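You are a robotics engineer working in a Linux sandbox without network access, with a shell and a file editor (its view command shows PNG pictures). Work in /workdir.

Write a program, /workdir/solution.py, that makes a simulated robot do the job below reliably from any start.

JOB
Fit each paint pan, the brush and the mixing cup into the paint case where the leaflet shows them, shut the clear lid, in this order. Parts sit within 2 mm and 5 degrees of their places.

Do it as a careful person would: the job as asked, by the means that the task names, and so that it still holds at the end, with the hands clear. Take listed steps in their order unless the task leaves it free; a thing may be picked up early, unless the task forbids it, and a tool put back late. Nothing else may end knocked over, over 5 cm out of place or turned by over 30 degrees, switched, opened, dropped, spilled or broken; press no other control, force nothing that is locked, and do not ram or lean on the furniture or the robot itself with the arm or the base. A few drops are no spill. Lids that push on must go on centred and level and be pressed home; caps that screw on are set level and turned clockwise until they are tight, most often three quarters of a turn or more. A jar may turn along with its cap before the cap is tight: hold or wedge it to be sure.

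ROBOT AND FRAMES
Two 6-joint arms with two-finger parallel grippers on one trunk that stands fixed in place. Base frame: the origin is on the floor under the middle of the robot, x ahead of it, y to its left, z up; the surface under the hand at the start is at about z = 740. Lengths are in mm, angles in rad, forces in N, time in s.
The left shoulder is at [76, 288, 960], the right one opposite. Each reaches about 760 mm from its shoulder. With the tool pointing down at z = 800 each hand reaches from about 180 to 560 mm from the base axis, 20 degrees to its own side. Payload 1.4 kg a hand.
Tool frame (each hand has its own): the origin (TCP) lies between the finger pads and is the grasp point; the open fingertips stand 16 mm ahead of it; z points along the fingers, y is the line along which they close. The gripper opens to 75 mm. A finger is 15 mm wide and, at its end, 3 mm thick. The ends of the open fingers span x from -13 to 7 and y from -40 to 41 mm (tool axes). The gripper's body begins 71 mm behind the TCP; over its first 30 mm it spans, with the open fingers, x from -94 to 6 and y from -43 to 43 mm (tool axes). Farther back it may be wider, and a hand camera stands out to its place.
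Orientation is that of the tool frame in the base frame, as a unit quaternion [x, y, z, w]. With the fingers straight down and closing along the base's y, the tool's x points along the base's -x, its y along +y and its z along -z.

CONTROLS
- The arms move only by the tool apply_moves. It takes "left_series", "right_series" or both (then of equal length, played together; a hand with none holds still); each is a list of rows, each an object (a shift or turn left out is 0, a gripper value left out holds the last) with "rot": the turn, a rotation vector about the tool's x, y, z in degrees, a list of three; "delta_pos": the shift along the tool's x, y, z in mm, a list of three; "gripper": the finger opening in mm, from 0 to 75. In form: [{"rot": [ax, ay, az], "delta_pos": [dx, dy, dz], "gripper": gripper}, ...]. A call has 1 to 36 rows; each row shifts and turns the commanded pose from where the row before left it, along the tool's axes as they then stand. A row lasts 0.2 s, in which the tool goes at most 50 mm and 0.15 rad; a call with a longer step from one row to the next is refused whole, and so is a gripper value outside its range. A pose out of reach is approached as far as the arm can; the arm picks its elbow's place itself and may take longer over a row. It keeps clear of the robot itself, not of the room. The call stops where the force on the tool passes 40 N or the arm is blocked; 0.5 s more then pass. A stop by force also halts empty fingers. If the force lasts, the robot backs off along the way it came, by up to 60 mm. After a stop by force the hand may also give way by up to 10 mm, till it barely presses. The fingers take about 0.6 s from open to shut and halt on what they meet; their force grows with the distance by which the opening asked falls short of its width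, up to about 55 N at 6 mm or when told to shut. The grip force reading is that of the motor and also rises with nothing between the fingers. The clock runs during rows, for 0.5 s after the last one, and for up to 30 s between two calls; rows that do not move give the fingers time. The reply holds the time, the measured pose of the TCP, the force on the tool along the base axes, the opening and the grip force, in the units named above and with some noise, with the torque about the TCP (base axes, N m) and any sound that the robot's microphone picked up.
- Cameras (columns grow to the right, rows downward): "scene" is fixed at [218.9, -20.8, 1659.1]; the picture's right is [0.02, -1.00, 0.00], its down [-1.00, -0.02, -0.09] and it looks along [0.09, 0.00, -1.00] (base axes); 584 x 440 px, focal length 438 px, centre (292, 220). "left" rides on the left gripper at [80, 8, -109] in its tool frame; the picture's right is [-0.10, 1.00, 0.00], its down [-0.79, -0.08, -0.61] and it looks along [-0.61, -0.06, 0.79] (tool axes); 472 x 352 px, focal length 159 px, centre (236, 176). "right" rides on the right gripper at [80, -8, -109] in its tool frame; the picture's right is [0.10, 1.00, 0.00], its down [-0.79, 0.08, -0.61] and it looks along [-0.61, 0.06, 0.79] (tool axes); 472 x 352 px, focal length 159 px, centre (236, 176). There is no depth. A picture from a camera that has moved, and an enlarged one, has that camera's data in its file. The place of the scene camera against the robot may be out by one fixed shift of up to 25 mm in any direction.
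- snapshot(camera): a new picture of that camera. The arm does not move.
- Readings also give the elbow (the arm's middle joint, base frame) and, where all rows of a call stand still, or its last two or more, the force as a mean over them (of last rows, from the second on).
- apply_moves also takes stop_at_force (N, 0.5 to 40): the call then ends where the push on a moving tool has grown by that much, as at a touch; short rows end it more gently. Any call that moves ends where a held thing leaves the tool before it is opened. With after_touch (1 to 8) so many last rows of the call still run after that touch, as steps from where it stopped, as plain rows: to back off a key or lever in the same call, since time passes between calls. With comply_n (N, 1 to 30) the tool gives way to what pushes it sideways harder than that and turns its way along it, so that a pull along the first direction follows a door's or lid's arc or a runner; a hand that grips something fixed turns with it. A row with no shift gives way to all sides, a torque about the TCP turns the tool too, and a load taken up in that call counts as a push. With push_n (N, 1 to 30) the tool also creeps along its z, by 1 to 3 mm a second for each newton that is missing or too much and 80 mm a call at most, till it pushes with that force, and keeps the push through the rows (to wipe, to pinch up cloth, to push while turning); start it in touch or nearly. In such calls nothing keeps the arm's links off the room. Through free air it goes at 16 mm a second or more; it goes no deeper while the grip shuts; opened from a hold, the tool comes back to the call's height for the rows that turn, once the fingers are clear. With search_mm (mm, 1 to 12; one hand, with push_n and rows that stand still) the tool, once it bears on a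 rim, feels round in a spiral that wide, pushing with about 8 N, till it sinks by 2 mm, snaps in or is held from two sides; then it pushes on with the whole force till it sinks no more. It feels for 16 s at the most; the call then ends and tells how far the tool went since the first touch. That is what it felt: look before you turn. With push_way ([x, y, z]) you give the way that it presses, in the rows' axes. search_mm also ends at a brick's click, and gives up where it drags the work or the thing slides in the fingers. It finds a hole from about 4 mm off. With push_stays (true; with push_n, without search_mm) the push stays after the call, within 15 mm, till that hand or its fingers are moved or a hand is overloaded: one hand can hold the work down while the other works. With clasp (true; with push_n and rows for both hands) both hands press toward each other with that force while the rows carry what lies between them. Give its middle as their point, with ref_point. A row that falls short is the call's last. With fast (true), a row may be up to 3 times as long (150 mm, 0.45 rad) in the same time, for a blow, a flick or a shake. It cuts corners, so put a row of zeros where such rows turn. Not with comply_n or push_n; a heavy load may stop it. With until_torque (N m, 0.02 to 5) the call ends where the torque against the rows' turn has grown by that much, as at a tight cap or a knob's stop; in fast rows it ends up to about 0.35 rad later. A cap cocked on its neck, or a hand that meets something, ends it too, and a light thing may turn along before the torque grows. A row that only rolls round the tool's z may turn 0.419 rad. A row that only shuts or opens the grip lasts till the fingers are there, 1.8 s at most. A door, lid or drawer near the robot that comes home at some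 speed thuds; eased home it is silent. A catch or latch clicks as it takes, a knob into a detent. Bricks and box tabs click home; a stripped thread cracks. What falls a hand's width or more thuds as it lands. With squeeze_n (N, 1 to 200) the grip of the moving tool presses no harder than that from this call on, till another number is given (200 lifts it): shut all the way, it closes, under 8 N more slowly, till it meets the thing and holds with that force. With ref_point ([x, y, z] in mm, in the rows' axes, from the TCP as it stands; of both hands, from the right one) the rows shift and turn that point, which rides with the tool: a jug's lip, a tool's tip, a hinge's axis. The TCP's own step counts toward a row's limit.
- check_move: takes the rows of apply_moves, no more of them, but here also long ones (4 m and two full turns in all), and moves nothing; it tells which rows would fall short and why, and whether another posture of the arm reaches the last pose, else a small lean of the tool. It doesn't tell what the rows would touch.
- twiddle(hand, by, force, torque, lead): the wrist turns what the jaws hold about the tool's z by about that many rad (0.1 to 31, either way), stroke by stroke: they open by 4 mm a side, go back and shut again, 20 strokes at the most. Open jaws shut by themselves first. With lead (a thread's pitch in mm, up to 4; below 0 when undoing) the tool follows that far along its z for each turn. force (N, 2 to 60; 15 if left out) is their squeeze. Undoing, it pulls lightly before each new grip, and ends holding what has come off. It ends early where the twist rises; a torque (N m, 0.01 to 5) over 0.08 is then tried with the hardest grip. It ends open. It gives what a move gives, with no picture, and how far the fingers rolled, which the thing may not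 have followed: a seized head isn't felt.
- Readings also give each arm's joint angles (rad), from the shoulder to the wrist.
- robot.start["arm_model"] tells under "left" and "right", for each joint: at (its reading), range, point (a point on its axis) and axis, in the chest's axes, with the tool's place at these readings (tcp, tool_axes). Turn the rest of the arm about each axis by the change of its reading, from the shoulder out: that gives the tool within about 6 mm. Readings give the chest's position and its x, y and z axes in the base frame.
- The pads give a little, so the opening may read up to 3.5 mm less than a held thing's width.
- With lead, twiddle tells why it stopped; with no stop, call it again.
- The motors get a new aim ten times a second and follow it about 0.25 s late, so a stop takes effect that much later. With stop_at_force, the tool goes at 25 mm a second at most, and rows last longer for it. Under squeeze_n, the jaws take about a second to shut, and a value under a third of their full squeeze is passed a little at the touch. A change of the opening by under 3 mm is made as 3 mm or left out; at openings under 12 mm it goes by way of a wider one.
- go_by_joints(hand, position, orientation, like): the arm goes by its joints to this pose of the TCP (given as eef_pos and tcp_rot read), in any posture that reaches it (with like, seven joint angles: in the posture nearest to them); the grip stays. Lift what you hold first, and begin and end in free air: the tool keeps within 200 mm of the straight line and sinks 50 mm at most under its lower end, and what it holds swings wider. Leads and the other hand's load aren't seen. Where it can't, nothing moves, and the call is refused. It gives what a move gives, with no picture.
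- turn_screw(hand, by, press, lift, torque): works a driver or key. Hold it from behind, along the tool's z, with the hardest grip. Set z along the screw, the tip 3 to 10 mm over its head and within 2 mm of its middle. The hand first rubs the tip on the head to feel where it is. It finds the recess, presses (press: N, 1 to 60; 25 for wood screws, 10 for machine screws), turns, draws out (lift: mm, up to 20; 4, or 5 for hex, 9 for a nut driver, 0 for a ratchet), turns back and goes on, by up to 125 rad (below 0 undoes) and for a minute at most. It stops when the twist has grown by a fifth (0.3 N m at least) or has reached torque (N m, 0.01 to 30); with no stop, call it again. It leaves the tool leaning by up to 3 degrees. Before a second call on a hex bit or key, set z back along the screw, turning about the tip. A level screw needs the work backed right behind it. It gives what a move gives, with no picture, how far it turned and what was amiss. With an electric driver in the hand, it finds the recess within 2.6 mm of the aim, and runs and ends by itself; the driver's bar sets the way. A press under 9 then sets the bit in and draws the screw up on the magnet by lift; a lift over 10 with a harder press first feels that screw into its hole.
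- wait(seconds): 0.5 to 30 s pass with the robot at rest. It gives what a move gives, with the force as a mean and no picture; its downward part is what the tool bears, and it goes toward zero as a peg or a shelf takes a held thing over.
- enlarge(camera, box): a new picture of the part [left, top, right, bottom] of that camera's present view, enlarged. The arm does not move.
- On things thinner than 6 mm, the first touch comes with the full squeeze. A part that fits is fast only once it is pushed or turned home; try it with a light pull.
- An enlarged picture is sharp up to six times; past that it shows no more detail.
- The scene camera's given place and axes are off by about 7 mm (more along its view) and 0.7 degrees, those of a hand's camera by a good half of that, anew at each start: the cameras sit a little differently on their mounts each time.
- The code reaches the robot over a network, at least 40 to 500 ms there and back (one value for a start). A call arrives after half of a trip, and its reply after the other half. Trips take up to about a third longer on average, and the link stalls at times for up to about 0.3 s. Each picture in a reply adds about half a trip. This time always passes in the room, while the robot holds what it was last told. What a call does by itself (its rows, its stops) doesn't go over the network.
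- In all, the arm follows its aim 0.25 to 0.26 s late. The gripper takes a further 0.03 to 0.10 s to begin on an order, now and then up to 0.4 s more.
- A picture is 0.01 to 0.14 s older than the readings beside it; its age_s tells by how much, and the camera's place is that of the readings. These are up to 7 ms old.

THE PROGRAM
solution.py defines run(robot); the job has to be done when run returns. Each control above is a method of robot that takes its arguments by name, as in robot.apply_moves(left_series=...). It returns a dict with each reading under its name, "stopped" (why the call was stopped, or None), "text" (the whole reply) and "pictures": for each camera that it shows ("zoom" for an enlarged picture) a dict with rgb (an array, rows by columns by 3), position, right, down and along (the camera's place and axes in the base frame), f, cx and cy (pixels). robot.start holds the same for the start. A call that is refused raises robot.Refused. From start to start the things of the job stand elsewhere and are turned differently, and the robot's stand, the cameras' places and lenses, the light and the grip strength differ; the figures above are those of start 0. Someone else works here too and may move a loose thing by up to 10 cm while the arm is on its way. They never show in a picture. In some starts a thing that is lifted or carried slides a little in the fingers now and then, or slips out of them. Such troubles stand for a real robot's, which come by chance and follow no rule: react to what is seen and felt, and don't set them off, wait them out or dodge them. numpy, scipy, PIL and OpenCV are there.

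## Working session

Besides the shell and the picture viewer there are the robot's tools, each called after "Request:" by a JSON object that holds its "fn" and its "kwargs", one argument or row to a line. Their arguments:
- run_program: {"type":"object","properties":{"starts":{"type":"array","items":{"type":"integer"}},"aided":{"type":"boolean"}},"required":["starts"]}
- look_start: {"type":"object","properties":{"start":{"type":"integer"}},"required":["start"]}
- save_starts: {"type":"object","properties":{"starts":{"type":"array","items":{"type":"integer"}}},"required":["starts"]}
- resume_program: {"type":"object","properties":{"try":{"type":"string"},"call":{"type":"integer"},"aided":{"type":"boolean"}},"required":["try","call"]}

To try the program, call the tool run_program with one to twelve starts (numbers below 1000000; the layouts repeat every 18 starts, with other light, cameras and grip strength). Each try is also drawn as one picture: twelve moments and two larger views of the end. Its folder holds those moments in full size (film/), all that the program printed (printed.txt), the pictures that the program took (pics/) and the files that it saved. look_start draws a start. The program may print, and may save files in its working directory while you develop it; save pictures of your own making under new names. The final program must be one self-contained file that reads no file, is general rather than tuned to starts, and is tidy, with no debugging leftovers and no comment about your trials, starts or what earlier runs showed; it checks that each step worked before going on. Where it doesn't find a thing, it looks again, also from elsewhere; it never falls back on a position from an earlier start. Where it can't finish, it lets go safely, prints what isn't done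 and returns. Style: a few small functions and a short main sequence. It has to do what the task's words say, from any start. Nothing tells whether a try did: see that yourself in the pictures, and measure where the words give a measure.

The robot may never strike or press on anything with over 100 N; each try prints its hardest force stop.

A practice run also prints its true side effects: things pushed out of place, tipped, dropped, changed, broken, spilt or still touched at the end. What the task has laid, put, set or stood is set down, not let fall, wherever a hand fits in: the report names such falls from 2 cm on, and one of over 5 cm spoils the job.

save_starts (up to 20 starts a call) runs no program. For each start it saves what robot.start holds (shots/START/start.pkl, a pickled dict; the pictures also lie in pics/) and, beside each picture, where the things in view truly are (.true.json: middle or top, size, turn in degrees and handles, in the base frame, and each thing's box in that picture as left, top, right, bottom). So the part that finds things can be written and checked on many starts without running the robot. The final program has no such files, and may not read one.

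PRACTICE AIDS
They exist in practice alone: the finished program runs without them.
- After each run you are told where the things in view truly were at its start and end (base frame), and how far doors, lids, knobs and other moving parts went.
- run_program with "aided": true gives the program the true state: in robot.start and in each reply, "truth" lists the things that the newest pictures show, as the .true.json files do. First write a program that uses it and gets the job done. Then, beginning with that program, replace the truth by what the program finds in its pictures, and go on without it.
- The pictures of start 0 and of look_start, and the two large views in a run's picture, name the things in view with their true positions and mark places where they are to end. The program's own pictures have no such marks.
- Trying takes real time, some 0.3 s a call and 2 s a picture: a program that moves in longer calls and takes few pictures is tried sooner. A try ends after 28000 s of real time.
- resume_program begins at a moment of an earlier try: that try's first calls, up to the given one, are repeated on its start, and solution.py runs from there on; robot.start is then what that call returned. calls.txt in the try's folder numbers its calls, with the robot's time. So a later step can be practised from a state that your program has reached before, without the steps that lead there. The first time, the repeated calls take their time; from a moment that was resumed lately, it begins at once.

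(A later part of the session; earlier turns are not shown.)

```bash
cd /workdir && cat src/7_*.py src/8_*.py
```

```text
# ---------------------------------------------------------------- planning a move

class Move(NamedTuple):
    """A part's way from one pose to another."""
    name: str
    arm: Arm
    grip: Grip
    opening: float
    source: np.ndarray
    target: np.ndarray


def above(kind, T):
    return pose(Z * max(CARRY - T[2, 3] - kind.low[2], 18)) @ T


def tipped(grip, seat, back, height, rise=4.2):
    """The part with its leading corner this far back from its place and above it, and the next corners higher by rise."""
    corner = np.array(grip.corner)
    turn = rot(cross(Z, corner * rise / (2 * corner ** 2 + 2)))
    return pose(seat[:3, 3] + corner - turn @ corner - back * corner / 6 + height * Z, turn @ seat[:3, :3])


def holds(bench, name, T, seated=False, room=None):
    """For each arm and grip, the cheapest free way to have the fingers round the part: (cost, pose, opening, joints)."""
    kind, room, found = kind_of(name), room or bench.room([name]), {}
    for grip, lean, k in itertools.product(kind.grips, LEANS, range(kind.turns)):
        P, grip = T @ pose(R=rot(Z * 2 * np.pi * k / kind.turns)), grip._replace(lean=lean)
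        path = [tipped(grip, P, 0, 5.5, grip.rest), tipped(grip, P, 0, 5.5)] if seated else [P, pose(15 * Z) @ P]
        path = [part @ grip.tool for part in path + [above(kind, path[int(seated)])]]
        for arm in bench.arms:
            if not all(arm.easy(arm.chain.solve(pose(arm.origin) @ G), 0.5) for G in path[::2]):
                continue
            gap, opening = max((min(min(room.hand_gap(G, grip.width + play) for G in path), play / 2), grip.width + play)
                               for play in ((8,) if seated else (8, 12, 16)))
            joints = [arm.joints(G) for G in path[::2]] if gap > 1.5 else [None]
            if all(q is not None for q in joints):
                cost = 15 / gap + abs(lean) / 15 + seated * max(0, lean - 20) / 6 + grip.drawback[seated]
                cost += max(map(arm.strain, joints)) + 0.7 * arm.parked + 2 * bench.failed.count((name, arm, grip))
                hold = [cost, P, opening, joints[1]]
                found[arm, grip] = min(found.get((arm, grip), hold), hold, key=lambda hold: hold[0])
    return found


def best_of(found):
    return {key: hold for key, hold in found.items() if hold[0] < min(other[0] for other in found.values()) + 3}


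def pair(name, here, there):
    """The cheapest move with one grip that suits both ends, or None."""
    cost = lambda key: here[key][0] + there[key][0] + 0.2 * norm(here[key][3] - there[key][3])
    key = min((key for key in here if key in there), key=cost, default=None)
    return key and Move(name, *key, here[key][2], here[key][1], there[key][1])


def roomy(room, kind, T, margin):
    """Whether a part lying at this pose would be well on the table and have this much room round it."""
    body = grid(*(np.linspace(a, b, 5) for a, b in zip(kind.low[:2], kind.high[:2])), [kind.low[2] + 3])
    return room.beside(put(T, body)) > margin and kind.corners(T)[:, 0].min() > TOP[0][0] + 30


def detour(bench, name, here):
    """A move to a free spot on the table from which the part can go to its seat, or None."""
    kind, room = kind_of(name), bench.room([name], LID_OPEN)
    onward = best_of(holds(bench, name, bench.seats[name], True, room))
    spots = [lying(kind, p, yaw * DEG) for p in grid(range(-180, 41, 30), range(-240, 241, 30), [0]) for yaw in (0, 45, 90, 135)]
    spots = [T for T in spots if roomy(room, kind, T, 22)]
    for T in sorted(spots, key=lambda T: norm(T[:2, 3] - [-60, 0]) + 0.5 * norm(T[:2, 3] - bench.parts[name][:2, 3]))[:80:2]:
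        move = pair(name, here, holds(bench, name, T))
        if move and pair(name, holds(bench, name, T, room=room), onward):
            return move
    return None


# ---------------------------------------------------------------- picking and placing

def sight_loose(bench, move, guess):
    """The pose of the part that is to be picked, by a close look, or None if it is gone or the plan no longer suits."""
    name, kind = move.name, kind_of(move.name)
    doubt = spread(4, 3, 8 if on_case(guess) else 2, 5)
    T = examine(close_view(bench, move.arm, name, guess), name, guess, doubt, afresh=guess is move.source)
    if T is None:
        if norm(bench.parts[name][:3, 3] - move.source[:3, 3]) < 5:
            bench.forget(name)
        return None
    T = level(T, kind.high[2] / 2)
    bench.parts[name], bench.sharpness[name] = pose(Z * max(0, TABLE - kind.low[2] - T[2, 3])) @ T, np.inf
    room, change = bench.room([name]), twist(inv(move.source) @ T)
    gap = min(room.hand_gap(pose(rise * Z) @ bench.parts[name] @ move.grip.tool, move.opening) for rise in (0, 15))
    return T if gap > 0.5 and norm(change[:2]) < 10 and abs(change[5]) < 12 * DEG else None


def pick(bench, move):
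    """Takes the part, unless it turns out to lie otherwise than planned; returns whether it did."""
    name, arm, kind, grip = move.name, move.arm, kind_of(move.name), move.grip.tool
    arm.grip(move.opening)
    bench.hover(arm, above(kind, move.source) @ grip)
    seen = sight_loose(bench, move, move.source)
    for _ in range(3):
        if seen is not None:
            arm.lower(seen @ grip)
            arm.steady()
            seen = sight_loose(bench, move, seen)
        if seen is None:
            arm.follow([above(kind, move.source) @ grip], 6)
            return False
        miss = (arm.tool() - seen @ grip)[:3, 3]
        if norm(miss[:2]) < 3 and abs(miss[2]) < 1.6:
            break
    if abs(arm.grip(0, kind.squeeze) - move.grip.width + 1) > 4:
        raise Trouble(f"the grip missed the {name} part")
    offset = (inv(arm.tool()) @ seen @ grip)[:3, 3] * [1, 0, 1]
    bench.held = (name, pose(offset) @ inv(grip))
    del bench.parts[name]
    arm.follow([pose(6 * Z) @ seen @ grip, above(kind, seen) @ grip], 6)
    return True


def sight_held(bench, arm, lowered=False):
    """Measures afresh where the hand is and how the part sits in it; returns the part's pose.

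    A lowered part is half hidden: it is taken to be as far from the camera as before, or wholly unmoved in the fingers."""
    name, inside = bench.held
    view, doubt = close_view(bench, arm, name, arm.tool() @ inside), spread(2, 2, 4, 3)
    guess = arm.tool() @ inside
    if lowered:
        ray = (inv(guess) @ view.camera)[:3, 3]
        doubt[:3, :3] -= 3.98 * np.outer(ray, ray) / (ray @ ray)
    T = examine(view, name, guess, doubt)
    if arm.opening < EMPTY or T is None and not lowered:
        raise Trouble(f"the {name} part does not show in the hand")
    T = guess if T is None else T
    bench.held = (name, inv(arm.tool()) @ T)
    return T


def release(bench, move):
    arm, inside = move.arm, bench.held[1]
    T = arm.tool() @ inside
    bench.held, bench.sharpness[move.name] = None, 0
    bench.parts[move.name] = pose([*T[:2, 3], move.target[2, 3]], rot(Z * heading(T)))
    arm.relax()
    arm.grip(move.grip.width + 8)
    arm.follow([pose(10 * Z) @ arm.tool(), above(kind_of(move.name), T) @ inv(inside)], 5)


def slide_in(arm, move, inside, dip, vigour):
    """Dips the part's leading corner into its seat, pushes it to one wall and then the other, lets it down and levels it."""
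    tool = lambda *how: tipped(move.grip, move.target, *how) @ inv(inside)
    toward = np.sign(move.grip.corner[:2])
    dip -= arm.flex(toward * (2.5, 0))[1]
    arm.lower(tool(1, dip))
    dip -= max(0, (arm.tool() - tool(1, dip))[2, 3])
    deeper = dip - max(0, arm.flex(toward * (0, 1.5))[1])
    for how, push in (((1, dip), (11, 0)), ((1, deeper), (8, 12)), ((1, -3), (8, 8)), ((0, -3, move.grip.rest), (2, 2))):
        arm.travel([(arm.aim(tool(*how)) + arm.flex(vigour * toward * push)[0], 3)], start=arm.goal)


def settled(name, miss):
    """Whether a held part that is this far off its seat is down in it; the deeper it is, the surer the walls hold it."""
    return miss[2] < 5.2 and norm(miss[:2]) < (1.2 if name == "brush" else min(4.5, 12.2 - 2 * miss[2]))


def insert(bench, move):
    """Lets go of the part once it is seen to be in its seat; dips deeper where it slid past, and pushes harder where it stuck."""
    arm, seat, dip, vigour = move.arm, move.target, 4.0, 1.0
    for repeat in range(6):
        bench.go(arm, arm.aim(above(kind_of(move.name), tipped(move.grip, seat, 1, 0)) @ inv(bench.held[1])))
        if not bench.calibrate(arm, arm.picture()) and repeat:
            raise Trouble("the case does not show where it stood")
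        sight_held(bench, arm)
        slide_in(arm, move, bench.held[1], dip, vigour)
        miss = sight_held(bench, arm, lowered=True)[:3, 3] - seat[:3, 3]
        if settled(move.name, miss):
            return release(bench, move)
        if max(miss * np.sign(move.grip.corner)) > 2:
            dip = max(2.5, dip - 0.8)
        else:
            dip, vigour = 4.0, min(1.6, vigour + 0.3)
        arm.follow([pose(20 * Z) @ arm.tool()], 5)
    raise Trouble(f"the {move.name} part would not go in")


def set_down(bench, move):
    """Lays the part back where it was, or on its spot on the table if that is still free."""
    arm, kind = move.arm, kind_of(move.name)
    bench.hover(arm, above(kind, move.target) @ move.grip.tool)
    if move.target is not move.source and not roomy(bench.room(), kind, move.target, 12):
        raise Trouble("another part lies in the way")
    arm.lower(pose(-3 * Z) @ move.target @ inv(bench.held[1]), learn=0)
    release(bench, move)


def in_seat(bench, arm, name, leeway):
    """Whether the hand's camera shows the part in its seat; notes where it shows, or forgets a pose that was only guessed.

    No wall holds the brush lengthwise, so it has the closest limit."""
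    seat, (shift, turn) = bench.seats[name], {"brush": (1.2, 4), "cup": (1.6, 5)}.get(name, (1.6, 4))
    T = examine(close_view(bench, arm, name, seat), name, seat, spread(1.5, 2, 3, 2))
    if T is None:
        if bench.sharpness[name] == 0:
            bench.forget(name)
        return False
    miss = twist(inv(seat) @ T) / leeway
    seated = norm(miss[:2]) < shift and abs(miss[2]) < 2.2 and norm(miss[3:]) < turn * DEG
    bench.parts[name], bench.sharpness[name] = seat if seated else level(T, kind_of(name).high[2] / 2), np.inf
    return seated


def check_seat(bench, name, leeway=1.0):
    """Notes the part as done if it shows in its seat, from where the hand is or else in one of two looks from above."""
    arm = min(bench.arms, key=lambda arm: arm.parked)
    around = np.r_[kind_of(name).corners(bench.seats[name], 20), CASE_EDGES[::150, 0]]
    for looks in range(3):
        if looks:
            bench.calibrate(arm, bench.look(arm, around, 170))
        if in_seat(bench, arm, name, leeway if looks else 0.75 * leeway):
            bench.done.add(name)
            return True
    return False


def let_go(bench, arm, opening):
    """Lowers what the hand holds onto what lies under it, opens and lifts the hand."""
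    if bench.held:
        name, T = bench.held[0], level(arm.tool() @ bench.held[1])
        drop = pose(-Z * bench.room().drop(kind_of(name).corners(T)))
        bench.held, bench.parts[name], bench.sharpness[name] = None, drop @ T, 0
        if arm.opening > EMPTY:
            with contextlib.suppress(Trouble):
                arm.follow([drop @ arm.tool()], 4)
    arm.grip(opening)
    arm.follow([pose(Z * np.clip(45 - arm.tool()[2, 3], 0, 36)) @ arm.tool()], 5)


def recover(bench, move):
    """After a mishap, puts back what the hand still holds, or else lets go where it is."""
    arm = move.arm
    arm.note(bench.robot.wait(seconds=1))
    if bench.held and arm.opening > EMPTY:
        with contextlib.suppress(Trouble):
            arm.follow([pose(10 * Z) @ arm.tool()], 4)
            set_down(bench, move._replace(target=move.source))
    let_go(bench, arm, move.opening)


def carry(bench, move):
    if move is None:
        raise Trouble("no way to move a part")
    try:
        if not pick(bench, move):
            return
        if on_case(move.target):
            insert(bench, move)
        else:
            set_down(bench, move)
    except Trouble:
        bench.failed.append(move[:3])
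        recover(bench, move)
        raise


# ---------------------------------------------------------------- the lid

FORK = 36


def fork_path(down, side, lean, first, last):
    """Tool poses that swing the lid by its tab. On the way down the far finger draws it over its balance and the near one
    bears it; on the way up the near one keeps to the tab's arc, so that it never thrusts against the lid's front wall."""
    path = []
    high = [(a, 1) for a in range(130, 65, -8)] if down else [(a, -1) for a in range(114, 53, -4)]
    for angle, finger in high + [(a, -1) for a in range(50, -3, -4)]:
        slant = rot(-Y * np.interp(angle, [0, 130], [last, first]) * DEG)
        tab = put(lid_pose(angle * DEG), TAB) - finger * (FORK / 2 + 2) * slant[:, 0]
        path.append(pose(tab, slant @ downward(side * np.pi / 2, lean * DEG)) @ pose(-9 * Z))
    behind = pose(path[0][:3, 2] * -25 + 8 * rot(-Y * first * DEG)[:, 0]) @ path[0]
    path = [behind, behind @ pose(25 * Z), *path, pose(-20 * X) @ path[-1], pose(-25 * X + 30 * Z) @ path[-1]]
    return path if down else path[::-1]


def plan_swing(bench, down):
    room, plans = bench.room(["lid"]), []
    for arm, side, lean, first, last in itertools.product(bench.arms, (-1, 1), (0, -12, 12, -24, 24), (0, 12, 24, 36), (36, 50)):
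        path = fork_path(down, side, lean, first, last)
        joints = [arm.chain.solve(pose(arm.origin) @ T) for T in path]
        if all(arm.easy(q) for q in joints) and min(room.hand_gap(T, FORK) for T in path) > 0.5:
            plans.append((max(map(arm.strain, joints)) + (first + abs(lean) - last) / 15 + 0.7 * arm.parked, arm, path))
    for _, arm, path in sorted(plans, key=lambda plan: plan[0]):
        if all(arm.joints(T) is not None for T in path):
            return arm, path
    raise Trouble("no way to swing the lid")


def lid_angle(bench, arm):
    """Measures how far the lid stands open: from low down to tell ajar from shut, from higher up to avoid its glare when open."""
    facing = rot(-Y * (50 if bench.lid < LID_OPEN / 2 else 20) * DEG) @ Z
    label = np.concatenate([put(lid_pose(angle), LABEL_EDGES[::10, 0]) for angle in (0, LID_OPEN)])
    for _ in range(4):
        view = bench.look(arm, np.r_[label, CASE_EDGES[::25, 0]], 220, facing)
        angle = find_lid(view) if bench.calibrate(arm, view) else None
        if angle is not None and angle < 10 * DEG:
            view = arm.picture(np.array([-10, 50, 0]), 95)
            angle = find_lid(view) if bench.calibrate(arm, view) else None
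        if angle is not None:
            bench.lid = angle
            return angle
    raise Trouble("the lid's label is not in sight")


def swing_lid(bench, down):
    """Eases the lid down onto its catch, or opens it from there."""
    for _ in range(3):
        arm, path = plan_swing(bench, down)
        arm.grip(FORK)
        bench.go(arm, arm.aim(path[0]))
        bench.calibrate(arm, arm.picture())
        arm.follow(path, 5)
        bench.lid = CATCH if down else LID_OPEN
        if abs(bench.lid - lid_angle(bench, arm)) < (5 if down else 20) * DEG:
            return
    raise Trouble("the lid did not follow the hand")


def press_lid(bench):
    """Presses the lid's front with the fingertips, a little harder each time, until it clicks or the arm is stopped."""
    room, plans = bench.room(), []
    for arm, yaw, lean in itertools.product(bench.arms, range(-60, 61, 30), (0, 12, 24)):
        T = pose([-36, 0, 14], downward(yaw * DEG, lean * DEG)) @ pose(-16 * Z)
        joints = [arm.joints(pose(rise * Z) @ T) for rise in (25, -72)]
        if all(q is not None for q in joints) and room.hand_gap(pose(25 * Z) @ T, 0) > 10:
            plans.append((arm.strain(joints[0]) + lean / 12 + 2 * arm.parked, arm, T))
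    if not plans:
        raise Trouble("no way to press the lid")
    _, arm, T = min(plans, key=lambda plan: plan[0])
    arm.grip(0, 40)
    bench.go(arm, arm.aim(pose(25 * Z) @ T))
    with contextlib.suppress(Trouble):
        for depth in range(0, 73, 6):
            arm.follow([pose(-depth * Z) @ T], 4)
            if "click" in arm.heard:
                break
    arm.follow([pose(25 * Z) @ T], 6)
    return arm


# ---------------------------------------------------------------- the job

def uncover(bench, name):
    """Moves aside what keeps the hand from the part, a neighbour or the open lid; failing that, lets the arms stretch."""
    T, loose = bench.parts[name], [other for other in bench.parts if other not in bench.done]
    for other in sorted(loose, key=lambda other: norm(bench.parts[other][:3, 3] - T[:3, 3]))[1:4]:
        if holds(bench, name, T, room=bench.room([name, other])):
            here = holds(bench, other, bench.parts[other])
            if here:
                return carry(bench, detour(bench, other, here))
    if bench.lid > 2 * CATCH and holds(bench, name, T, room=bench.room([name], CATCH)):
        return swing_lid(bench, down=True)
    if bench.arms[0].spare[2, 0] == ELBOW_STRETCHED:
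        bench.forget(name)
    for arm in bench.arms:
        arm.spare[2, 0] = ELBOW_STRETCHED
    raise Trouble(f"the {name} part can't be gripped where it lies")


def clear_lid_way(bench):
    """Fetches a part that the open lid would cover, or opens the lid if there is none."""
    for name, T in bench.parts.items():
        here = name not in bench.done and T[0, 3] > 50 and holds(bench, name, T)
        if here and not holds(bench, name, T, room=bench.room([name], LID_OPEN)):
            return carry(bench, detour(bench, name, here))
    return swing_lid(bench, down=False)


def next_step(bench, name):
    """Does one thing toward getting the part into its seat; one that may lie askew on the case goes by way of the table."""
    if name in bench.parts and norm((bench.parts[name] - bench.seats[name])[:2, 3]) < 10 and check_seat(bench, name):
        return None
    if name not in bench.parts:
        return search(bench, name)
    if bench.lid < LID_OPEN - 20 * DEG:
        return clear_lid_way(bench)
    here = holds(bench, name, bench.parts[name])
    if not here:
        return uncover(bench, name)
    there = holds(bench, name, bench.seats[name], True)
    direct = (name == "brush" or not on_case(bench.parts[name])) and pair(name, here, best_of(there))
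    return carry(bench, direct or detour(bench, name, here) or pair(name, here, there))


def persist(step, finished, times, complaint):
    """Repeats a step, through a few mishaps, until its work is finished."""
    mishaps = 0
    while not finished():
        if times == 0 or mishaps == 6:
            raise Trouble(complaint)
        times -= 1
        try:
            step()
        except Trouble as trouble:
            mishaps += 1
            print(f"Trying again: {trouble}.")


def inspect(bench, leeway=1.35):
    """Looks at every seat once more; returns whether all parts have stayed in theirs."""
    arm = min(bench.arms, key=lambda arm: arm.parked)
    bench.calibrate(arm, bench.look(arm, CASE_EDGES[::12, 0], 190))
    bench.done = {name for name in bench.seats if in_seat(bench, arm, name, leeway)}
    return all([name in bench.done or check_seat(bench, name, leeway) for name in bench.seats])


def fill_case(bench):
    for _ in range(3):
        for name in bench.seats:
            persist(lambda: next_step(bench, name), lambda: name in bench.done, 20, f"the {name} part is not in its place")
        if inspect(bench):
            return
    raise Trouble("not all parts stay in their places")


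def shut_lid(bench):
    step = lambda: swing_lid(bench, down=True) if bench.lid > 3 * CATCH else lid_angle(bench, press_lid(bench))
    persist(step, lambda: bench.lid < CATCH / 3, 6, "the lid did not catch")


def withdraw(bench):
    for arm in sorted(bench.arms, key=lambda arm: arm.parked):
        try:
            bench.park(arm)
        except Trouble as trouble:
            print(f"The {arm.side} hand stays where it is: {trouble}.")


def run(robot):
    bench = None
    try:
        bench = Bench(robot)
        survey(bench)
        fill_case(bench)
        shut_lid(bench)
        print("Done: all parts are in their places and the lid is shut.")
    except (Trouble, robot.Refused) as trouble:
        left = [name for name in PARTS if not bench or name not in bench.done]
        print(f"Gave up: {trouble}. Not done: {', '.join(left + ['lid'])}.")
    if bench:
        withdraw(bench)
```

```bash
cd /workdir && cat src/1_*.py src/2_*.py src/3_*.py
```

```text
"""Fits the paint pans, the brush and the mixing cup into the paint case and shuts its lid.

Places are kept in the case's frame: origin in the middle of its rim, x toward the hinge, z up.
The case is also the target by which each hand camera corrects its arm's readings.
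"""
import contextlib
import functools
import itertools
from typing import Callable, NamedTuple

import cv2
import numpy as np
from scipy.spatial.transform import Rotation

X, Y, Z = np.eye(3)
DEG = np.pi / 180
RANDOM = np.random.default_rng(0)


class Trouble(Exception):
    """A step that did not work."""


# ---------------------------------------------------------------- geometry

def norm(v):
    return float(np.linalg.norm(v))


def cross(a, b):
    return np.array([a[1] * b[2] - a[2] * b[1], a[2] * b[0] - a[0] * b[2], a[0] * b[1] - a[1] * b[0]])


def rot(vector):
    return cv2.Rodrigues(np.asarray(vector, float))[0]


def rotvec(R):
    return Rotation.from_matrix(R).as_rotvec()


def pose(p=(0, 0, 0), R=np.eye(3)):
    T = np.eye(4)
    T[:3, :3], T[:3, 3] = R, p
    return T


def inv(T):
    return pose(-T[:3, :3].T @ T[:3, 3], T[:3, :3].T)


def put(T, points):
    return np.asarray(points, float) @ T[:3, :3].T + T[:3, 3]


def nudge(x):
    """The pose for a shift and a turn, given as six numbers."""
    return pose(x[:3], rot(x[3:6]))


def twist(T):
    return np.r_[T[:3, 3], rotvec(T[:3, :3])]


def spread(shift, height, tilt, yaw):
    """Covariance of a pose from its doubts in mm and degrees."""
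    return np.diag(np.square([shift, shift, height, tilt * DEG, tilt * DEG, yaw * DEG]))


def wrap(angle, period=2 * np.pi):
    return (angle + period / 2) % period - period / 2


def angle_about(axis, a, b):
    return np.arctan2(axis @ cross(a, b), a @ b - (axis @ a) * (axis @ b))


def heading(T):
    return np.arctan2(T[1, 0], T[0, 0])


def level(T, pivot=0.0):
    """The pose set upright about the point at this height on its axis."""
    return pose(put(T, pivot * Z) - pivot * Z, rot(Z * heading(T)))


def grid(xs, ys, zs):
    return np.array(list(itertools.product(xs, ys, zs)), float)


def downward(yaw=0.0, lean=0.0):
    """Tool axes: fingers down, turned by yaw, then leaning about the line along which they close."""
    return rot(Z * yaw) @ rot(-Y * lean) @ np.diag([-1.0, 1.0, -1.0])


class Chain:
    """Kinematics of one arm in the base frame."""
    JOINTS = [0, 1, 3, 4, 5, 6]

    def __init__(self, model, chest):
        self.at = np.array(model["at"])[self.JOINTS]
        self.range = np.array(model["range"])[self.JOINTS]
        self.point = np.array(model["point"])[self.JOINTS] + chest
        self.axis = np.array([np.divide(model["axis"][j], norm(model["axis"][j])) for j in self.JOINTS])
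        self.tool = pose(np.add(model["tcp"], chest), Rotation.from_matrix(np.transpose(model["tool_axes"])).as_matrix())
        self.wrist = self.point[5] + self.axis[5] * ((self.point[4] - self.point[5]) @ self.axis[5])

    def links(self, q):
        turns = (rot(a * d) for a, d in zip(self.axis, q - self.at))
        return list(itertools.accumulate((pose(p - R @ p, R) for p, R in zip(self.point, turns)), np.matmul))

    def forward(self, q):
        return self.links(q)[-1] @ self.tool

    def jacobian(self, q):
        links = self.links(q)
        tcp = put(links[-1], self.tool[:3, 3])
        axes = [L[:3, :3] @ a for L, a in zip(links, self.axis)]
        return np.array([np.r_[cross(a, tcp - put(L, p)), a] for L, a, p in zip(links, axes, self.point)]).T

    def solve(self, T):
        """Joint angles for a tool pose, or None where the arm is too short."""
        a, p, n = self.axis, self.point, self.axis[1]
        M = T @ inv(self.tool)
        wrist = put(M, self.wrist)
        waist = angle_about(a[0], self.wrist - p[0], wrist - p[0])
        back = rot(-a[0] * waist)
        wrist, R = back @ (wrist - p[0]) + p[0], back @ M[:3, :3]
        c, s = n @ a[5], n @ cross(a[4], a[5])
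        swing = np.sign(s) * np.arcsin(np.clip(n @ R @ a[5] / np.hypot(c, s), -1, 1)) - np.arctan(c / s)
        pitch = angle_about(n, rot(a[4] * swing) @ a[5], R @ a[5])
        span = wrist - rot(n * pitch) @ (self.wrist - p[3]) - p[1]
        upper, fore = p[2] - p[1], p[3] - p[2]
        cosine = (span @ span - upper @ upper - fore @ fore) / (2 * norm(upper) * norm(fore))
        if abs(cosine) >= 1:
            return None
        bend = angle_about(n, upper, fore)
        elbow = np.sign(bend) * np.arccos(cosine) - bend
        shoulder = angle_about(n, upper + rot(n * elbow) @ fore, span)
        roll = angle_about(a[5], a[4], (rot(n * pitch) @ rot(a[4] * swing)).T @ R @ a[4])
        middle = self.range.mean(1)
        return middle + wrap(self.at + [waist, shoulder, elbow, pitch - shoulder - elbow, swing, roll] - middle)


# ---------------------------------------------------------------- pictures

def edge(a, b, dark, step=2.0, trim=1.5):
    """Rows of point, direction and way to the dark side along a straight edge."""
    a, d = np.array(a, float), np.subtract(b, a)
    shares = np.linspace(trim, norm(d) - trim, max(2, int(norm(d) / step))) / norm(d)
    return np.array([[a + s * d, d / norm(d), dark] for s in shares])


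def frame(x0, x1, y0, y1, z, sign, step=2.0):
    """Edges of a level rectangle that is bright inside (sign 1) or outside (-1)."""
    return np.concatenate([edge((x, y0, z), (x, y1, z), s * sign * X, step) for x, s in ((x0, -1), (x1, 1))]
                          + [edge((x0, y, z), (x1, y, z), s * sign * Y, step) for y, s in ((y0, -1), (y1, 1))])


def ring(centre, radius, sign, n=48):
    angles = np.arange(n) * 2 * np.pi / n
    out = np.column_stack([np.cos(angles), np.sin(angles), np.zeros(n)])
    return np.stack([centre + radius * out, np.cross(Z, out), sign * out], 1)


def sample(image, uv, outside=0):
    return cv2.remap(image, uv.astype("f4"), None, cv2.INTER_LINEAR, borderValue=outside)


class View:
    """A picture with its camera's pose, and a mask of what in it is not hidden."""

    def __init__(self, picture, camera):
        self.rgb, self.camera = cv2.GaussianBlur(picture["rgb"].astype("f4"), (0, 0), 0.6), camera
        self.f, self.centre = picture["f"], np.array([picture["cx"], picture["cy"]]) - 0.5
        self.free = np.ones(self.rgb.shape[:2], "f4")
        self.free[:3] = self.free[-3:] = self.free[:, :3] = self.free[:, -3:] = 0
        r, g, b = self.rgb.transpose(2, 0, 1)
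        self.light = (r + g + b + 30) / 200
        self.tone = {"white": self.rgb.min(2), "teal": g + b - 2 * r, "red": 2 * r - g - b,
                     "blue": 2 * (b - r) / self.light, "purple": 2.5 * (np.minimum(r, b) - g) / self.light}

    def pixels(self, points):
        P = put(inv(self.camera), points)
        return self.f * P[..., :2] / np.maximum(P[..., 2:], 1.0) + self.centre

    def scale(self, point):
        return self.f / norm(self.camera[:3, 3] - point)

    def colours(self, points):
        return sample(self.rgb, self.pixels(points).reshape(1, -1, 2)).reshape(np.shape(points))

    def on_plane(self, uv, z):
        rays = np.column_stack([(np.atleast_2d(uv) - self.centre) / self.f, np.ones(len(np.atleast_2d(uv)))])
        rays = rays @ self.camera[:3, :3].T
        return self.camera[:3, 3] + rays * ((z - self.camera[2, 3]) / np.minimum(rays[:, 2:], -1e-3))

    def shows(self, points, free=None):
        return sample(self.free if free is None else free, self.pixels(points)[None])[0] > 0.99

    def without(self, bodies, free=None):
        """The mask less what these convex bodies cover."""
        free = (self.free if free is None else free).copy()
        for points in bodies:
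            ahead = points[put(inv(self.camera), points)[:, 2] > 8]
            if len(ahead) > 2:
                cv2.fillConvexPoly(free, cv2.convexHull(self.pixels(ahead).round().astype("i4")), 0)
        return free

    def steps(self, tone, T, edges, reach, free):
        """For each edge point the picture's normal and how far off the step from bright to dark lies."""
        P = put(T, edges[:, 0])
        uv = self.pixels(P)
        along = self.pixels(P + 0.1 * edges[:, 1] @ T[:3, :3].T) - uv
        along /= np.maximum(np.linalg.norm(along, axis=1), 1e-9)[:, None]
        n = along[:, ::-1] * [1, -1]
        n *= np.sign(((self.pixels(P + 0.1 * edges[:, 2] @ T[:3, :3].T) - uv) * n).sum(1))[:, None]
        ks = np.arange(-int(reach) - 2, int(reach) + 3)
        line = uv[:, None] + ks[None, :, None] * n[:, None]
        profile = sum(sample(self.tone[tone], line + s * along[:, None]) for s in (-1, 0, 1)) / 3
        slope = (profile[:, :-2] - profile[:, 2:]) / 2
        mid = slope[:, 1:-1]
        peak = (mid >= slope[:, :-2]) & (mid >= slope[:, 2:]) & (mid > 4)
        i, k = np.arange(len(P)), np.argmax(peak * mid * np.exp(-(ks[2:-2] / reach) ** 2), 1)
        a, b, c = slope[i, k], slope[i, k + 1], slope[i, k + 2]
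        offset = ks[k + 2] + 0.5 * (a - c) / np.minimum(a - 2 * b + c, -1e-6)
        seen = self.shows(P, free)
        return n[seen], np.where(peak[i, k], offset, 99.0)[seen], edges[seen, 0]

    def fit(self, tone, guess, edges, doubt, reaches, start=None, free=None):
        """Pose at which the edges lie on the picture's, the share of them that do, and its covariance."""
        x = np.r_[np.zeros(6) if start is None else twist(inv(guess) @ start), 0.0]
        prior = np.diag([0, 0, 0, 0, 0, 0, 20.0])
        prior[:6, :6] = np.linalg.inv(doubt)
        for reach in np.maximum(2, reaches):
            T = guess @ nudge(x)
            n, offset, points = self.steps(tone, T, edges(inv(T) @ self.camera[:, 3]), reach, free)
            if len(n) < 16:
                return guess, 0.0, doubt
            uv = self.pixels(put(T, points))
            moved = [self.pixels(put(guess @ nudge(x[:6] + 1e-4 * d), points)) for d in np.eye(6)]
            J = np.column_stack([((m - uv) * n).sum(1) * 1e4 for m in moved] + [np.ones(len(n))])
            offset, step = offset - x[6], np.zeros(7)
            for k in range(2, 7):
                weight = (offset < 50) / (1 + ((offset - J @ step) * k / reach) ** 2)
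                information = (J.T * weight) @ J + prior
                step = np.linalg.solve(information, (J.T * weight) @ offset - prior @ x)
            x = x + step
        return guess @ nudge(x), np.mean(abs(offset - J @ step) < 1.0), np.linalg.inv(information)[:6, :6]

    def likely(self, image, guess, doubt, points, signs, free, n=2500):
        """The poses, best first, at which the picture's values at the points agree most with the signs."""
        xs, signs = RANDOM.multivariate_normal(np.zeros(6), doubt, n), signs - signs.mean()
        for k in range(5):
            turns = Rotation.from_rotvec(xs[:, 3:]).as_matrix()
            uv = self.pixels(put(guess, points @ turns.transpose(0, 2, 1) + xs[:, None, :3]))
            values, seen = sample(image, uv), sample(free, uv)
            values = seen * (values - (values * seen).sum(1, keepdims=True) / (seen.sum(1, keepdims=True) + 1e-6))
            scores = values @ signs / (np.linalg.norm(values, axis=1) + 10) / norm(signs)
            order = np.argsort(-scores)[:n // 25]
            best, xs = xs[order], np.repeat(xs[order], 25, 0)
            xs[np.arange(len(xs)) % 25 > 0] += RANDOM.multivariate_normal(np.zeros(6), doubt / 3 ** (k + 1.5), len(best) * 24)
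        return [guess @ nudge(x) for x in best], scores.max()


# ---------------------------------------------------------------- the paint set (mm)

TABLE, FLOOR = -16.0, -6.5
POCKETS = [pose([20.0, 98.0 - 28 * i, FLOOR], rot(Z * np.pi / 2)) for i in range(8)]
CUP_SEAT, BRUSH_SEAT = pose([-23.0, -86.0, FLOOR]), pose([-23.0, 28.0, 2.0], rot(-Z * np.pi / 2))
HOLLOWS = [(1.5, 38.5, P[1, 3] - 12.5, P[1, 3] + 12.5) for P in POCKETS] + [(-43, -4, -54, 110.5), (-43, -4, -110.5, -58)]
CASE_EDGES = np.concatenate([frame(*hollow, 0, -1, 2.5) for hollow in HOLLOWS] + [frame(-46, 46, -120, 120, 0, 1, 4)])
LID_OPEN, CATCH, TAB = 130 * DEG, 2.5 * DEG, (-102, 0, 8)
LABEL_EDGES = frame(-88, -58, 40, 110, 12.5, 1)
COLOURS = {"red": (1.29, 0.42, 0.41), "orange": (1.5, 0.81, 0.38), "yellow": (1.58, 1.34, 0.38),
           "green": (0.43, 0.99, 0.54), "blue": (0.42, 0.61, 1.22), "purple": (0.76, 0.47, 0.99),
           "brown": (0.7, 0.5, 0.39), "black": (0.39, 0.38, 0.39), "cup": (0.28, 0.72, 0.72),
           "table": (1.0, 0.95, 0.85), "case": (0.52, 0.6, 0.72)}
PAINTS = list(COLOURS)[:8]
PARTS = PAINTS + ["brush", "cup"]

SHEET = pose(R=rot(-Y * 60 * DEG)) @ pose(5.5 * X)
DRAWING = SHEET @ pose([43.5, -126.4, 0], 0.575 * np.eye(3))
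PRINTED = [(55, -70, 55, -183), (36, -68, 36, -185), (24, -68, 24, -185), (71, 73, 48, -17), (54, 80, 33, -5),
           (186, 180, 175, 120), (177, 187, 165, 130), (197, 82, 194, 55), (191, -54, 185, -80), (191, -120, 177, -183),
           (126, 121, 126, 111), (69, 160, 69, 130), (92, 195, 82, 165), (287, 195, 287, 60)]
BLANK = [(148, 195, 148, -195), (238, 195, 238, -195), (292, 40, 292, -195), (18, 195, 12, 150), (20, 100, 12, 20),
         (100, 90, 130, 85), (124, -5, 112, -42), (45, -44, 15, -36), (212, 165, 200, 120), (212, -135, 200, -185),
         (125, 178, 112, 145), (130, 50, 128, 10)]


def lid_pose(angle):
    return pose([48, 0, 0], rot(Y * angle))


def pan_edges(eye, sunk=0.0):
    """The paint's outline: its foot on the sides that face the eye, its top on the others."""
    edges = frame(-10.5, 10.5, -16.5, 16.5, 14.0, -1, 1.0)
    edges[(edges[:, 2] * (eye[:3] - edges[:, 0])).sum(1) > 0, 0, 2] = 14.7
    return edges


def cup_edges(eye, sunk=0.0):
    """The outline: the foot (or where the ring hides it) toward the eye, the top beyond, and the flanks between them."""
    edges = ring(np.zeros(3), 16, 1, 60)
    edges[:, 0, 2] = np.where(edges[:, 2] @ eye[:3] > 16, 0.7 + sunk, 15.4)
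    turns = np.arctan2(eye[1], eye[0]) + np.array([-1, 1]) * np.arccos(min(1, 16 / norm(eye[:2])))
    step = 2 * norm(eye[:3]) / norm(eye[:2])
    flanks = [edge(16 * out + sunk * Z, 16 * out + 16 * Z, out, step, 2) for out in (rot(Z * t) @ X for t in turns)]
    return np.concatenate([edges, *flanks])


def brush_edges(eye, sunk=0.0):
    """The flanks of the red handle, and the arcs of its ends that face the eye."""
    toward = eye[:3] * [0, 1, 1] / norm(eye[1:3])
    side, rows = cross(X, toward), []
    for x in np.arange(-37.0, 78, 2):
        radius = np.interp(x, [-39, -25, 73, 79], [4.5, 5.97, 5.97, 4])
        rows += [[x * X + s * radius * side, X, s * side] for s in (-1, 1)]
    for a in np.linspace(-0.8, 0.8, 15):
        out = toward * np.cos(a) + side * np.sin(a)
        rows += [[-39 * X + 4.5 * out, side, -X], [79 * X + 4 * out, side, X]]
    return np.array(rows)


class Grip(NamedTuple):
    """A manner of gripping: the hand's turn, the part's width that way, the corner that enters the seat first,
    where the fingertips are on the part, its drawback on the table and in the seat, how much higher than the first
    the next corners still are when the part is let go (which lengthens the arm's reach), and the hand's lean."""
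    turn: float
    width: float
    corner: tuple
    tip: tuple = (0, 0, 7.5)
    drawback: tuple = (0, 0)
    rest: tuple = (1, 1, 0)
    lean: float = 0

    @property
    def tool(self):
        return pose(self.tip + 7 * abs(np.sin(self.lean * DEG)) * Z, downward(self.turn * DEG, self.lean * DEG)) @ pose(-16 * Z)


class Kind(NamedTuple):
    """What is known of a kind of part, in its own frame; trust is how far a picture may change each number of its pose."""
    low: tuple
    high: tuple
    edges: Callable
    tone: str
    patch: np.ndarray
    trust: tuple
    turns: int
    squeeze: float
    grips: list

    def corners(self, T, margin=0.0):
        return put(T, grid(*zip(np.subtract(self.low, margin), np.add(self.high, margin))))


ENDS, SIDES = Grip(0, 36, (-18, 12, 0)), Grip(90, 24, (-18, -12, 0))
PAN = Kind((-12, -18, 0), (12, 18, 15), pan_edges, "white", grid([-6, 0, 6], [-10, 0, 10], [15]), (1,) * 6, 2, 20,
           [ENDS, ENDS._replace(tip=(0, 0, 10.5), drawback=(2.5, 2.5)), ENDS._replace(rest=(3.2, 1, 0), drawback=(0, 3.5)),
            SIDES, SIDES._replace(tip=(0, 0, 10.5), drawback=(2.5, 12))])
CUP = Kind((-16, -16, 0), (16, 16, 16), cup_edges, "teal", grid([-6, 0, 6], [-6, 0, 6], [12]), (1,) * 5 + (1e-3,), 12, 10,
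           [Grip(0, 32, (-11.3, -11.3, 0)), Grip(0, 32, (-11.3, -11.3, 0), (0, 0, 11), (3, 3))])
BRUSH = Kind((-79, -6, -6), (79, 6, 6), brush_edges, "red", grid(np.linspace(-30, 70, 9), [0], [0]),
             (1, 1, 0.2, 1e-3, 0.2, 1), 1, 20, [Grip(turn, 12, (0, 0, 0), (20, 0, -4)) for turn in (0, 180)])


def kind_of(name):
    return {"cup": CUP, "brush": BRUSH}.get(name, PAN)


def lying(kind, xy, yaw):
    return pose([*xy[:2], TABLE - kind.low[2]], rot(Z * yaw))


def colour_costs(colour):
    """How unlike each known colour this one is, whatever the shade it lies in."""
    miss = np.log(np.asarray(colour) + 0.15) - np.log(np.array(list(COLOURS.values())) + 0.15)
    return np.linalg.norm(miss - 0.6 * miss.mean(1, keepdims=True), axis=1)


def colour_name(view, kind, T, free):
    points = put(T, kind.patch)
    around = view.colours(ring(T[:3, 3], 40, 1)[:, 0]).mean(1)
    if not view.shows(points, free).any():
        return None
    colour = np.median(view.colours(points[view.shows(points, free)]), 0)
    return list(COLOURS)[np.argmin(colour_costs(colour / max(np.percentile(around, 70), 60)))]


def refine(view, kind, guess, doubt, reach, free=None, sunk=0.0):
    """The part's pose by its edges, starting within reach mm of them, with its colour's name and the share that fit."""
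    reaches = reach * view.scale(guess[:3, 3]) * np.array([1, 1, 0.6, 0.35, 0.2, 0.1, 0.1])
    doubt = doubt * np.outer(kind.trust, kind.trust)
    T, share, _ = view.fit(kind.tone, guess, lambda eye: kind.edges(eye, sunk), doubt, reaches, free=free)
    colour = colour_name(view, kind, T, free)
    return T, ("brush" if kind is BRUSH and colour == "red" else colour), share


def blobs(view, free, kind):
    """Poses at which patches of about the right size and tone lie on the table, the best fitting first."""
    levels, height, least, most = {
        PAN.tone: (-np.arange(30, 150, 10), -1.5, (17, 28), (25, 38)),
        CUP.tone: ((45, 70, 95), -8, (26, 28), (40, 70)),
        BRUSH.tone: ((60, 90, 120), -10, (8, 105), (26, 140))}[kind.tone]
    tone, found = view.tone[kind.tone] / (-1 if kind is PAN else view.light), []
    for level in levels:
        for outline in cv2.findContours(((tone > level) * (free > 0)).astype("u1"), cv2.RETR_LIST, cv2.CHAIN_APPROX_NONE)[0]:
            if len(outline) >= 16:
                xy = view.on_plane(outline[:, 0], height)[:, :2].astype("f4")
                centre, size, turn = cv2.minAreaRect(xy)
                size = np.add(size, 0.7 / view.scale([*centre, 0]))
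                if (least < np.sort(size)).all() and (np.sort(size) < most).all() and cv2.contourArea(xy) > 0.55 * size.prod():
                    yaw = turn * DEG + np.pi / 2 * ((size[0] > size[1]) != (kind is BRUSH))
                    found.append((norm(np.sort(size) - np.add(least, most) / 2), lying(kind, centre, yaw)))
    poses = []
    for _, T in sorted(found, key=lambda f: f[0]):
        if all(norm(T[:3, 3] - other[:3, 3]) > 12 for other in poses):
            poses.append(T)
    return poses


def bristles_first(view, T):
    """The brush's pose from that of its handle's middle: the dark end of the two is the bristles'."""
    def lightness(P):
        across = put(P, grid([-68, -65, -62], np.arange(-10, 11), [0]))
        row = sample(view.tone["white"], view.pixels(across)[None]).reshape(3, -1).mean(0) + 20
        return row[5:-5].min() / min(row[:2].mean(), row[-2:].mean()) if view.shows(across).all() else 0.78

    return min((T @ pose(R=rot(Z * turn)) @ pose(-20 * X) for turn in (0, np.pi)), key=lightness)


def on_case(T):
    return (abs(T[:2, 3]) < (55, 129)).all()


def spot(view, free):
    """The parts that the view shows on the table or on the case, each as its name, pose and pixels to a mm."""
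    found = {}
    for kind in (PAN, CUP, BRUSH):
        for T in blobs(view, free, kind):
            ray = view.camera[:3, 3] - T[:3, 3] - kind.high[2] * Z
            if ray[2] < 0.4 * norm(ray) or min(norm(T[:2, 3] - P[:2, 3]) for P in POCKETS) < 5:
                continue
            raised, doubt = pose(-TABLE * ray / ray[2]) @ T, spread(3, 1, 0.5, 5)
            if on_case(raised):
                T, ray, doubt = raised, ray @ T[:3, :3] / norm(ray), spread(3, 3, 5, 5)
                doubt[:3, :3] += 30 * np.outer(ray, ray)
            T, name, share = refine(view, kind, bristles_first(view, T) if kind is BRUSH else T, doubt, 4, free)
            if name in PARTS and kind_of(name) is kind and share > max(0.75, found.get(name, (0, 0))[1]):
                found[name] = (level(T, kind.high[2] / 2) if on_case(T) else lying(kind, T[:3, 3], heading(T)), share)
    return [(name, T, view.scale(T[:3, 3])) for name, (T, _) in found.items()]


def find_case(view, doubt, free):
    """Where the case seems to lie in a view whose camera pose is in doubt, with covariance, or None."""
    scale = view.scale(np.zeros(3))
    starts, reach = [np.eye(4)], min(3 * np.sqrt(doubt[:3, :3].diagonal().max()), 6) + 1
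    if reach > 6:
        inside = grid(np.linspace(-36, 33, 4), np.linspace(-102, 102, 9), [0])
        outside = np.r_[grid([-56, 58], np.linspace(-80, 80, 8), [0]), grid(np.linspace(-30, 30, 5), [-128, 128], [0])]
        signs = np.r_[np.ones(len(inside)), -np.ones(len(outside))]
        blue = cv2.GaussianBlur(view.tone["blue"], (0, 0), 5 * scale)
        starts = view.likely(blue, np.eye(4), doubt, np.r_[inside, outside], signs, free)[0][:60:2]
    best = (None, 0.0, None)
    for start in starts:
        reaches = reach * scale * np.array([1, 1, 0.7, 0.5, 0.3, 0.1, 0.1])
        best = max(best, view.fit("white", np.eye(4), lambda eye: CASE_EDGES, doubt, reaches, start, free), key=lambda f: f[1])
        if best[1] > 0.85:
            break
    enough = best[1] > 0.6 and view.shows(put(best[0], CASE_EDGES[:, 0]), free).sum() > 70
    return (best[0], best[2]) if enough else None


def find_lid(view):
    """The lid's angle by its purple label, or None."""
    inside = grid([-85, -73, -61], np.linspace(44, 106, 8), [12.5])
    outside = np.r_[grid([-93, -53], np.linspace(44, 106, 8), [12.5]), grid([-80, -66], [35, 115], [12.5])]
    angles, scores = np.arange(0, 132) * DEG, []
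    for angle in angles:
        a, b = (sample(view.tone["purple"], view.pixels(put(lid_pose(angle), points))[None])[0] for points in (inside, outside))
        scores.append(np.percentile(a, 35) - np.percentile(b, 75) + 0.2 * (a.mean() - b.mean()))
    T, share, _ = view.fit("purple", lid_pose(angles[np.argmax(scores)]), lambda eye: LABEL_EDGES,
                           np.diag(np.square([0.3, 1, 0.1, 1e-4, 4 * DEG, 1e-4])), (8, 5, 3, 2))
    return rotvec(T[:3, :3])[1] if max(scores) > 12 and share > 0.45 else None


def match_print(view, T, dark, blank, blur, doubt, n):
    """The leaflet's pose near T at which the picture is dark and blank at these points, and how well that agrees."""
    light = cv2.GaussianBlur(view.tone["white"], (0, 0), blur * view.scale(put(T, dark.mean(0))))
    poses, score = view.likely(light, T, doubt, np.r_[dark, blank], np.r_[-np.ones(len(dark)), np.ones(len(blank))], view.free, n)
    return poses[0], score


def find_leaflet(view):
    """The rough pose of the leaflet's foot, or None."""
    dark, blank = (put(SHEET, np.concatenate([edge((*s[:2], 0), (*s[2:], 0), Z, 8, 0)[:, 0] for s in strokes]))
                   for strokes in (PRINTED, BLANK))
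    T, _ = match_print(view, pose([150, 0, TABLE]), dark, blank, 5, spread(70, 2, 0.3, 8), 15000)
    T, score = match_print(view, T, dark, blank, 2, spread(3, 2, 0.4, 1), 1000)
    return T if score > 0.6 else None


def find_drawing(view, T):
    """The leaflet's exact pose by its drawing of the case from above, or None."""
    dark = put(DRAWING, grid([-38, -9, 7, 20, 33], [P[1, 3] for P in POCKETS], [0]))
    blank = put(DRAWING, np.r_[grid([-53, 58], range(-110, 111, 20), [0]), grid([-35, -12, 12, 35], [-118, 118], [0]),
                               grid([12, 28], range(-84, 85, 28), [0])])
    rough, _ = match_print(view, T, dark, blank, 1.5, spread(15, 3, 0.5, 3), 8000)
    edges = CASE_EDGES[abs(CASE_EDGES[:, 0, :2] / [46, 120]).max(1) < 1] @ DRAWING[:3, :3].T + np.outer(X, DRAWING[:3, 3])
    reaches = view.scale(put(T, DRAWING[:3, 3])) * np.array([4, 3, 2, 1, 1, 1])
    T, share, _ = view.fit("white", T, lambda eye: edges, spread(15, 3, 0.7, 3), reaches, rough)
    return T if share > 0.7 else None


def read_leaflet(view, T):
    """The colours drawn in the pockets, from left to right, or None unless each shows plainly."""
    places = put(T @ DRAWING, np.array([P[:3, 3] * [1, 1, 0] + grid(range(-12, 13, 4), [-6, 0, 6], [0]) for P in POCKETS]))
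    margins = put(T @ DRAWING, grid([-52, 75, 95], range(-110, 111, 20), [0]))
    if not view.shows(places.mean(1)).all() or not view.shows(margins).any():
        return None
    paper = np.median(view.colours(margins[view.shows(margins)]), 0)
    seen, known = 1.5 * np.percentile(view.colours(places), 30, axis=1) / paper, np.array([COLOURS[name] for name in PAINTS])
    seen, known = (colours - colours.min(1, keepdims=True) for colours in (seen, known))
    order = np.min([np.linalg.norm(seen[:, None] - veil * known, axis=2) for veil in (0.45, 0.6, 0.8, 1)], 0).argmin(1)
    return [PAINTS[i] for i in order] if len(set(order)) == len(PAINTS) else None
```

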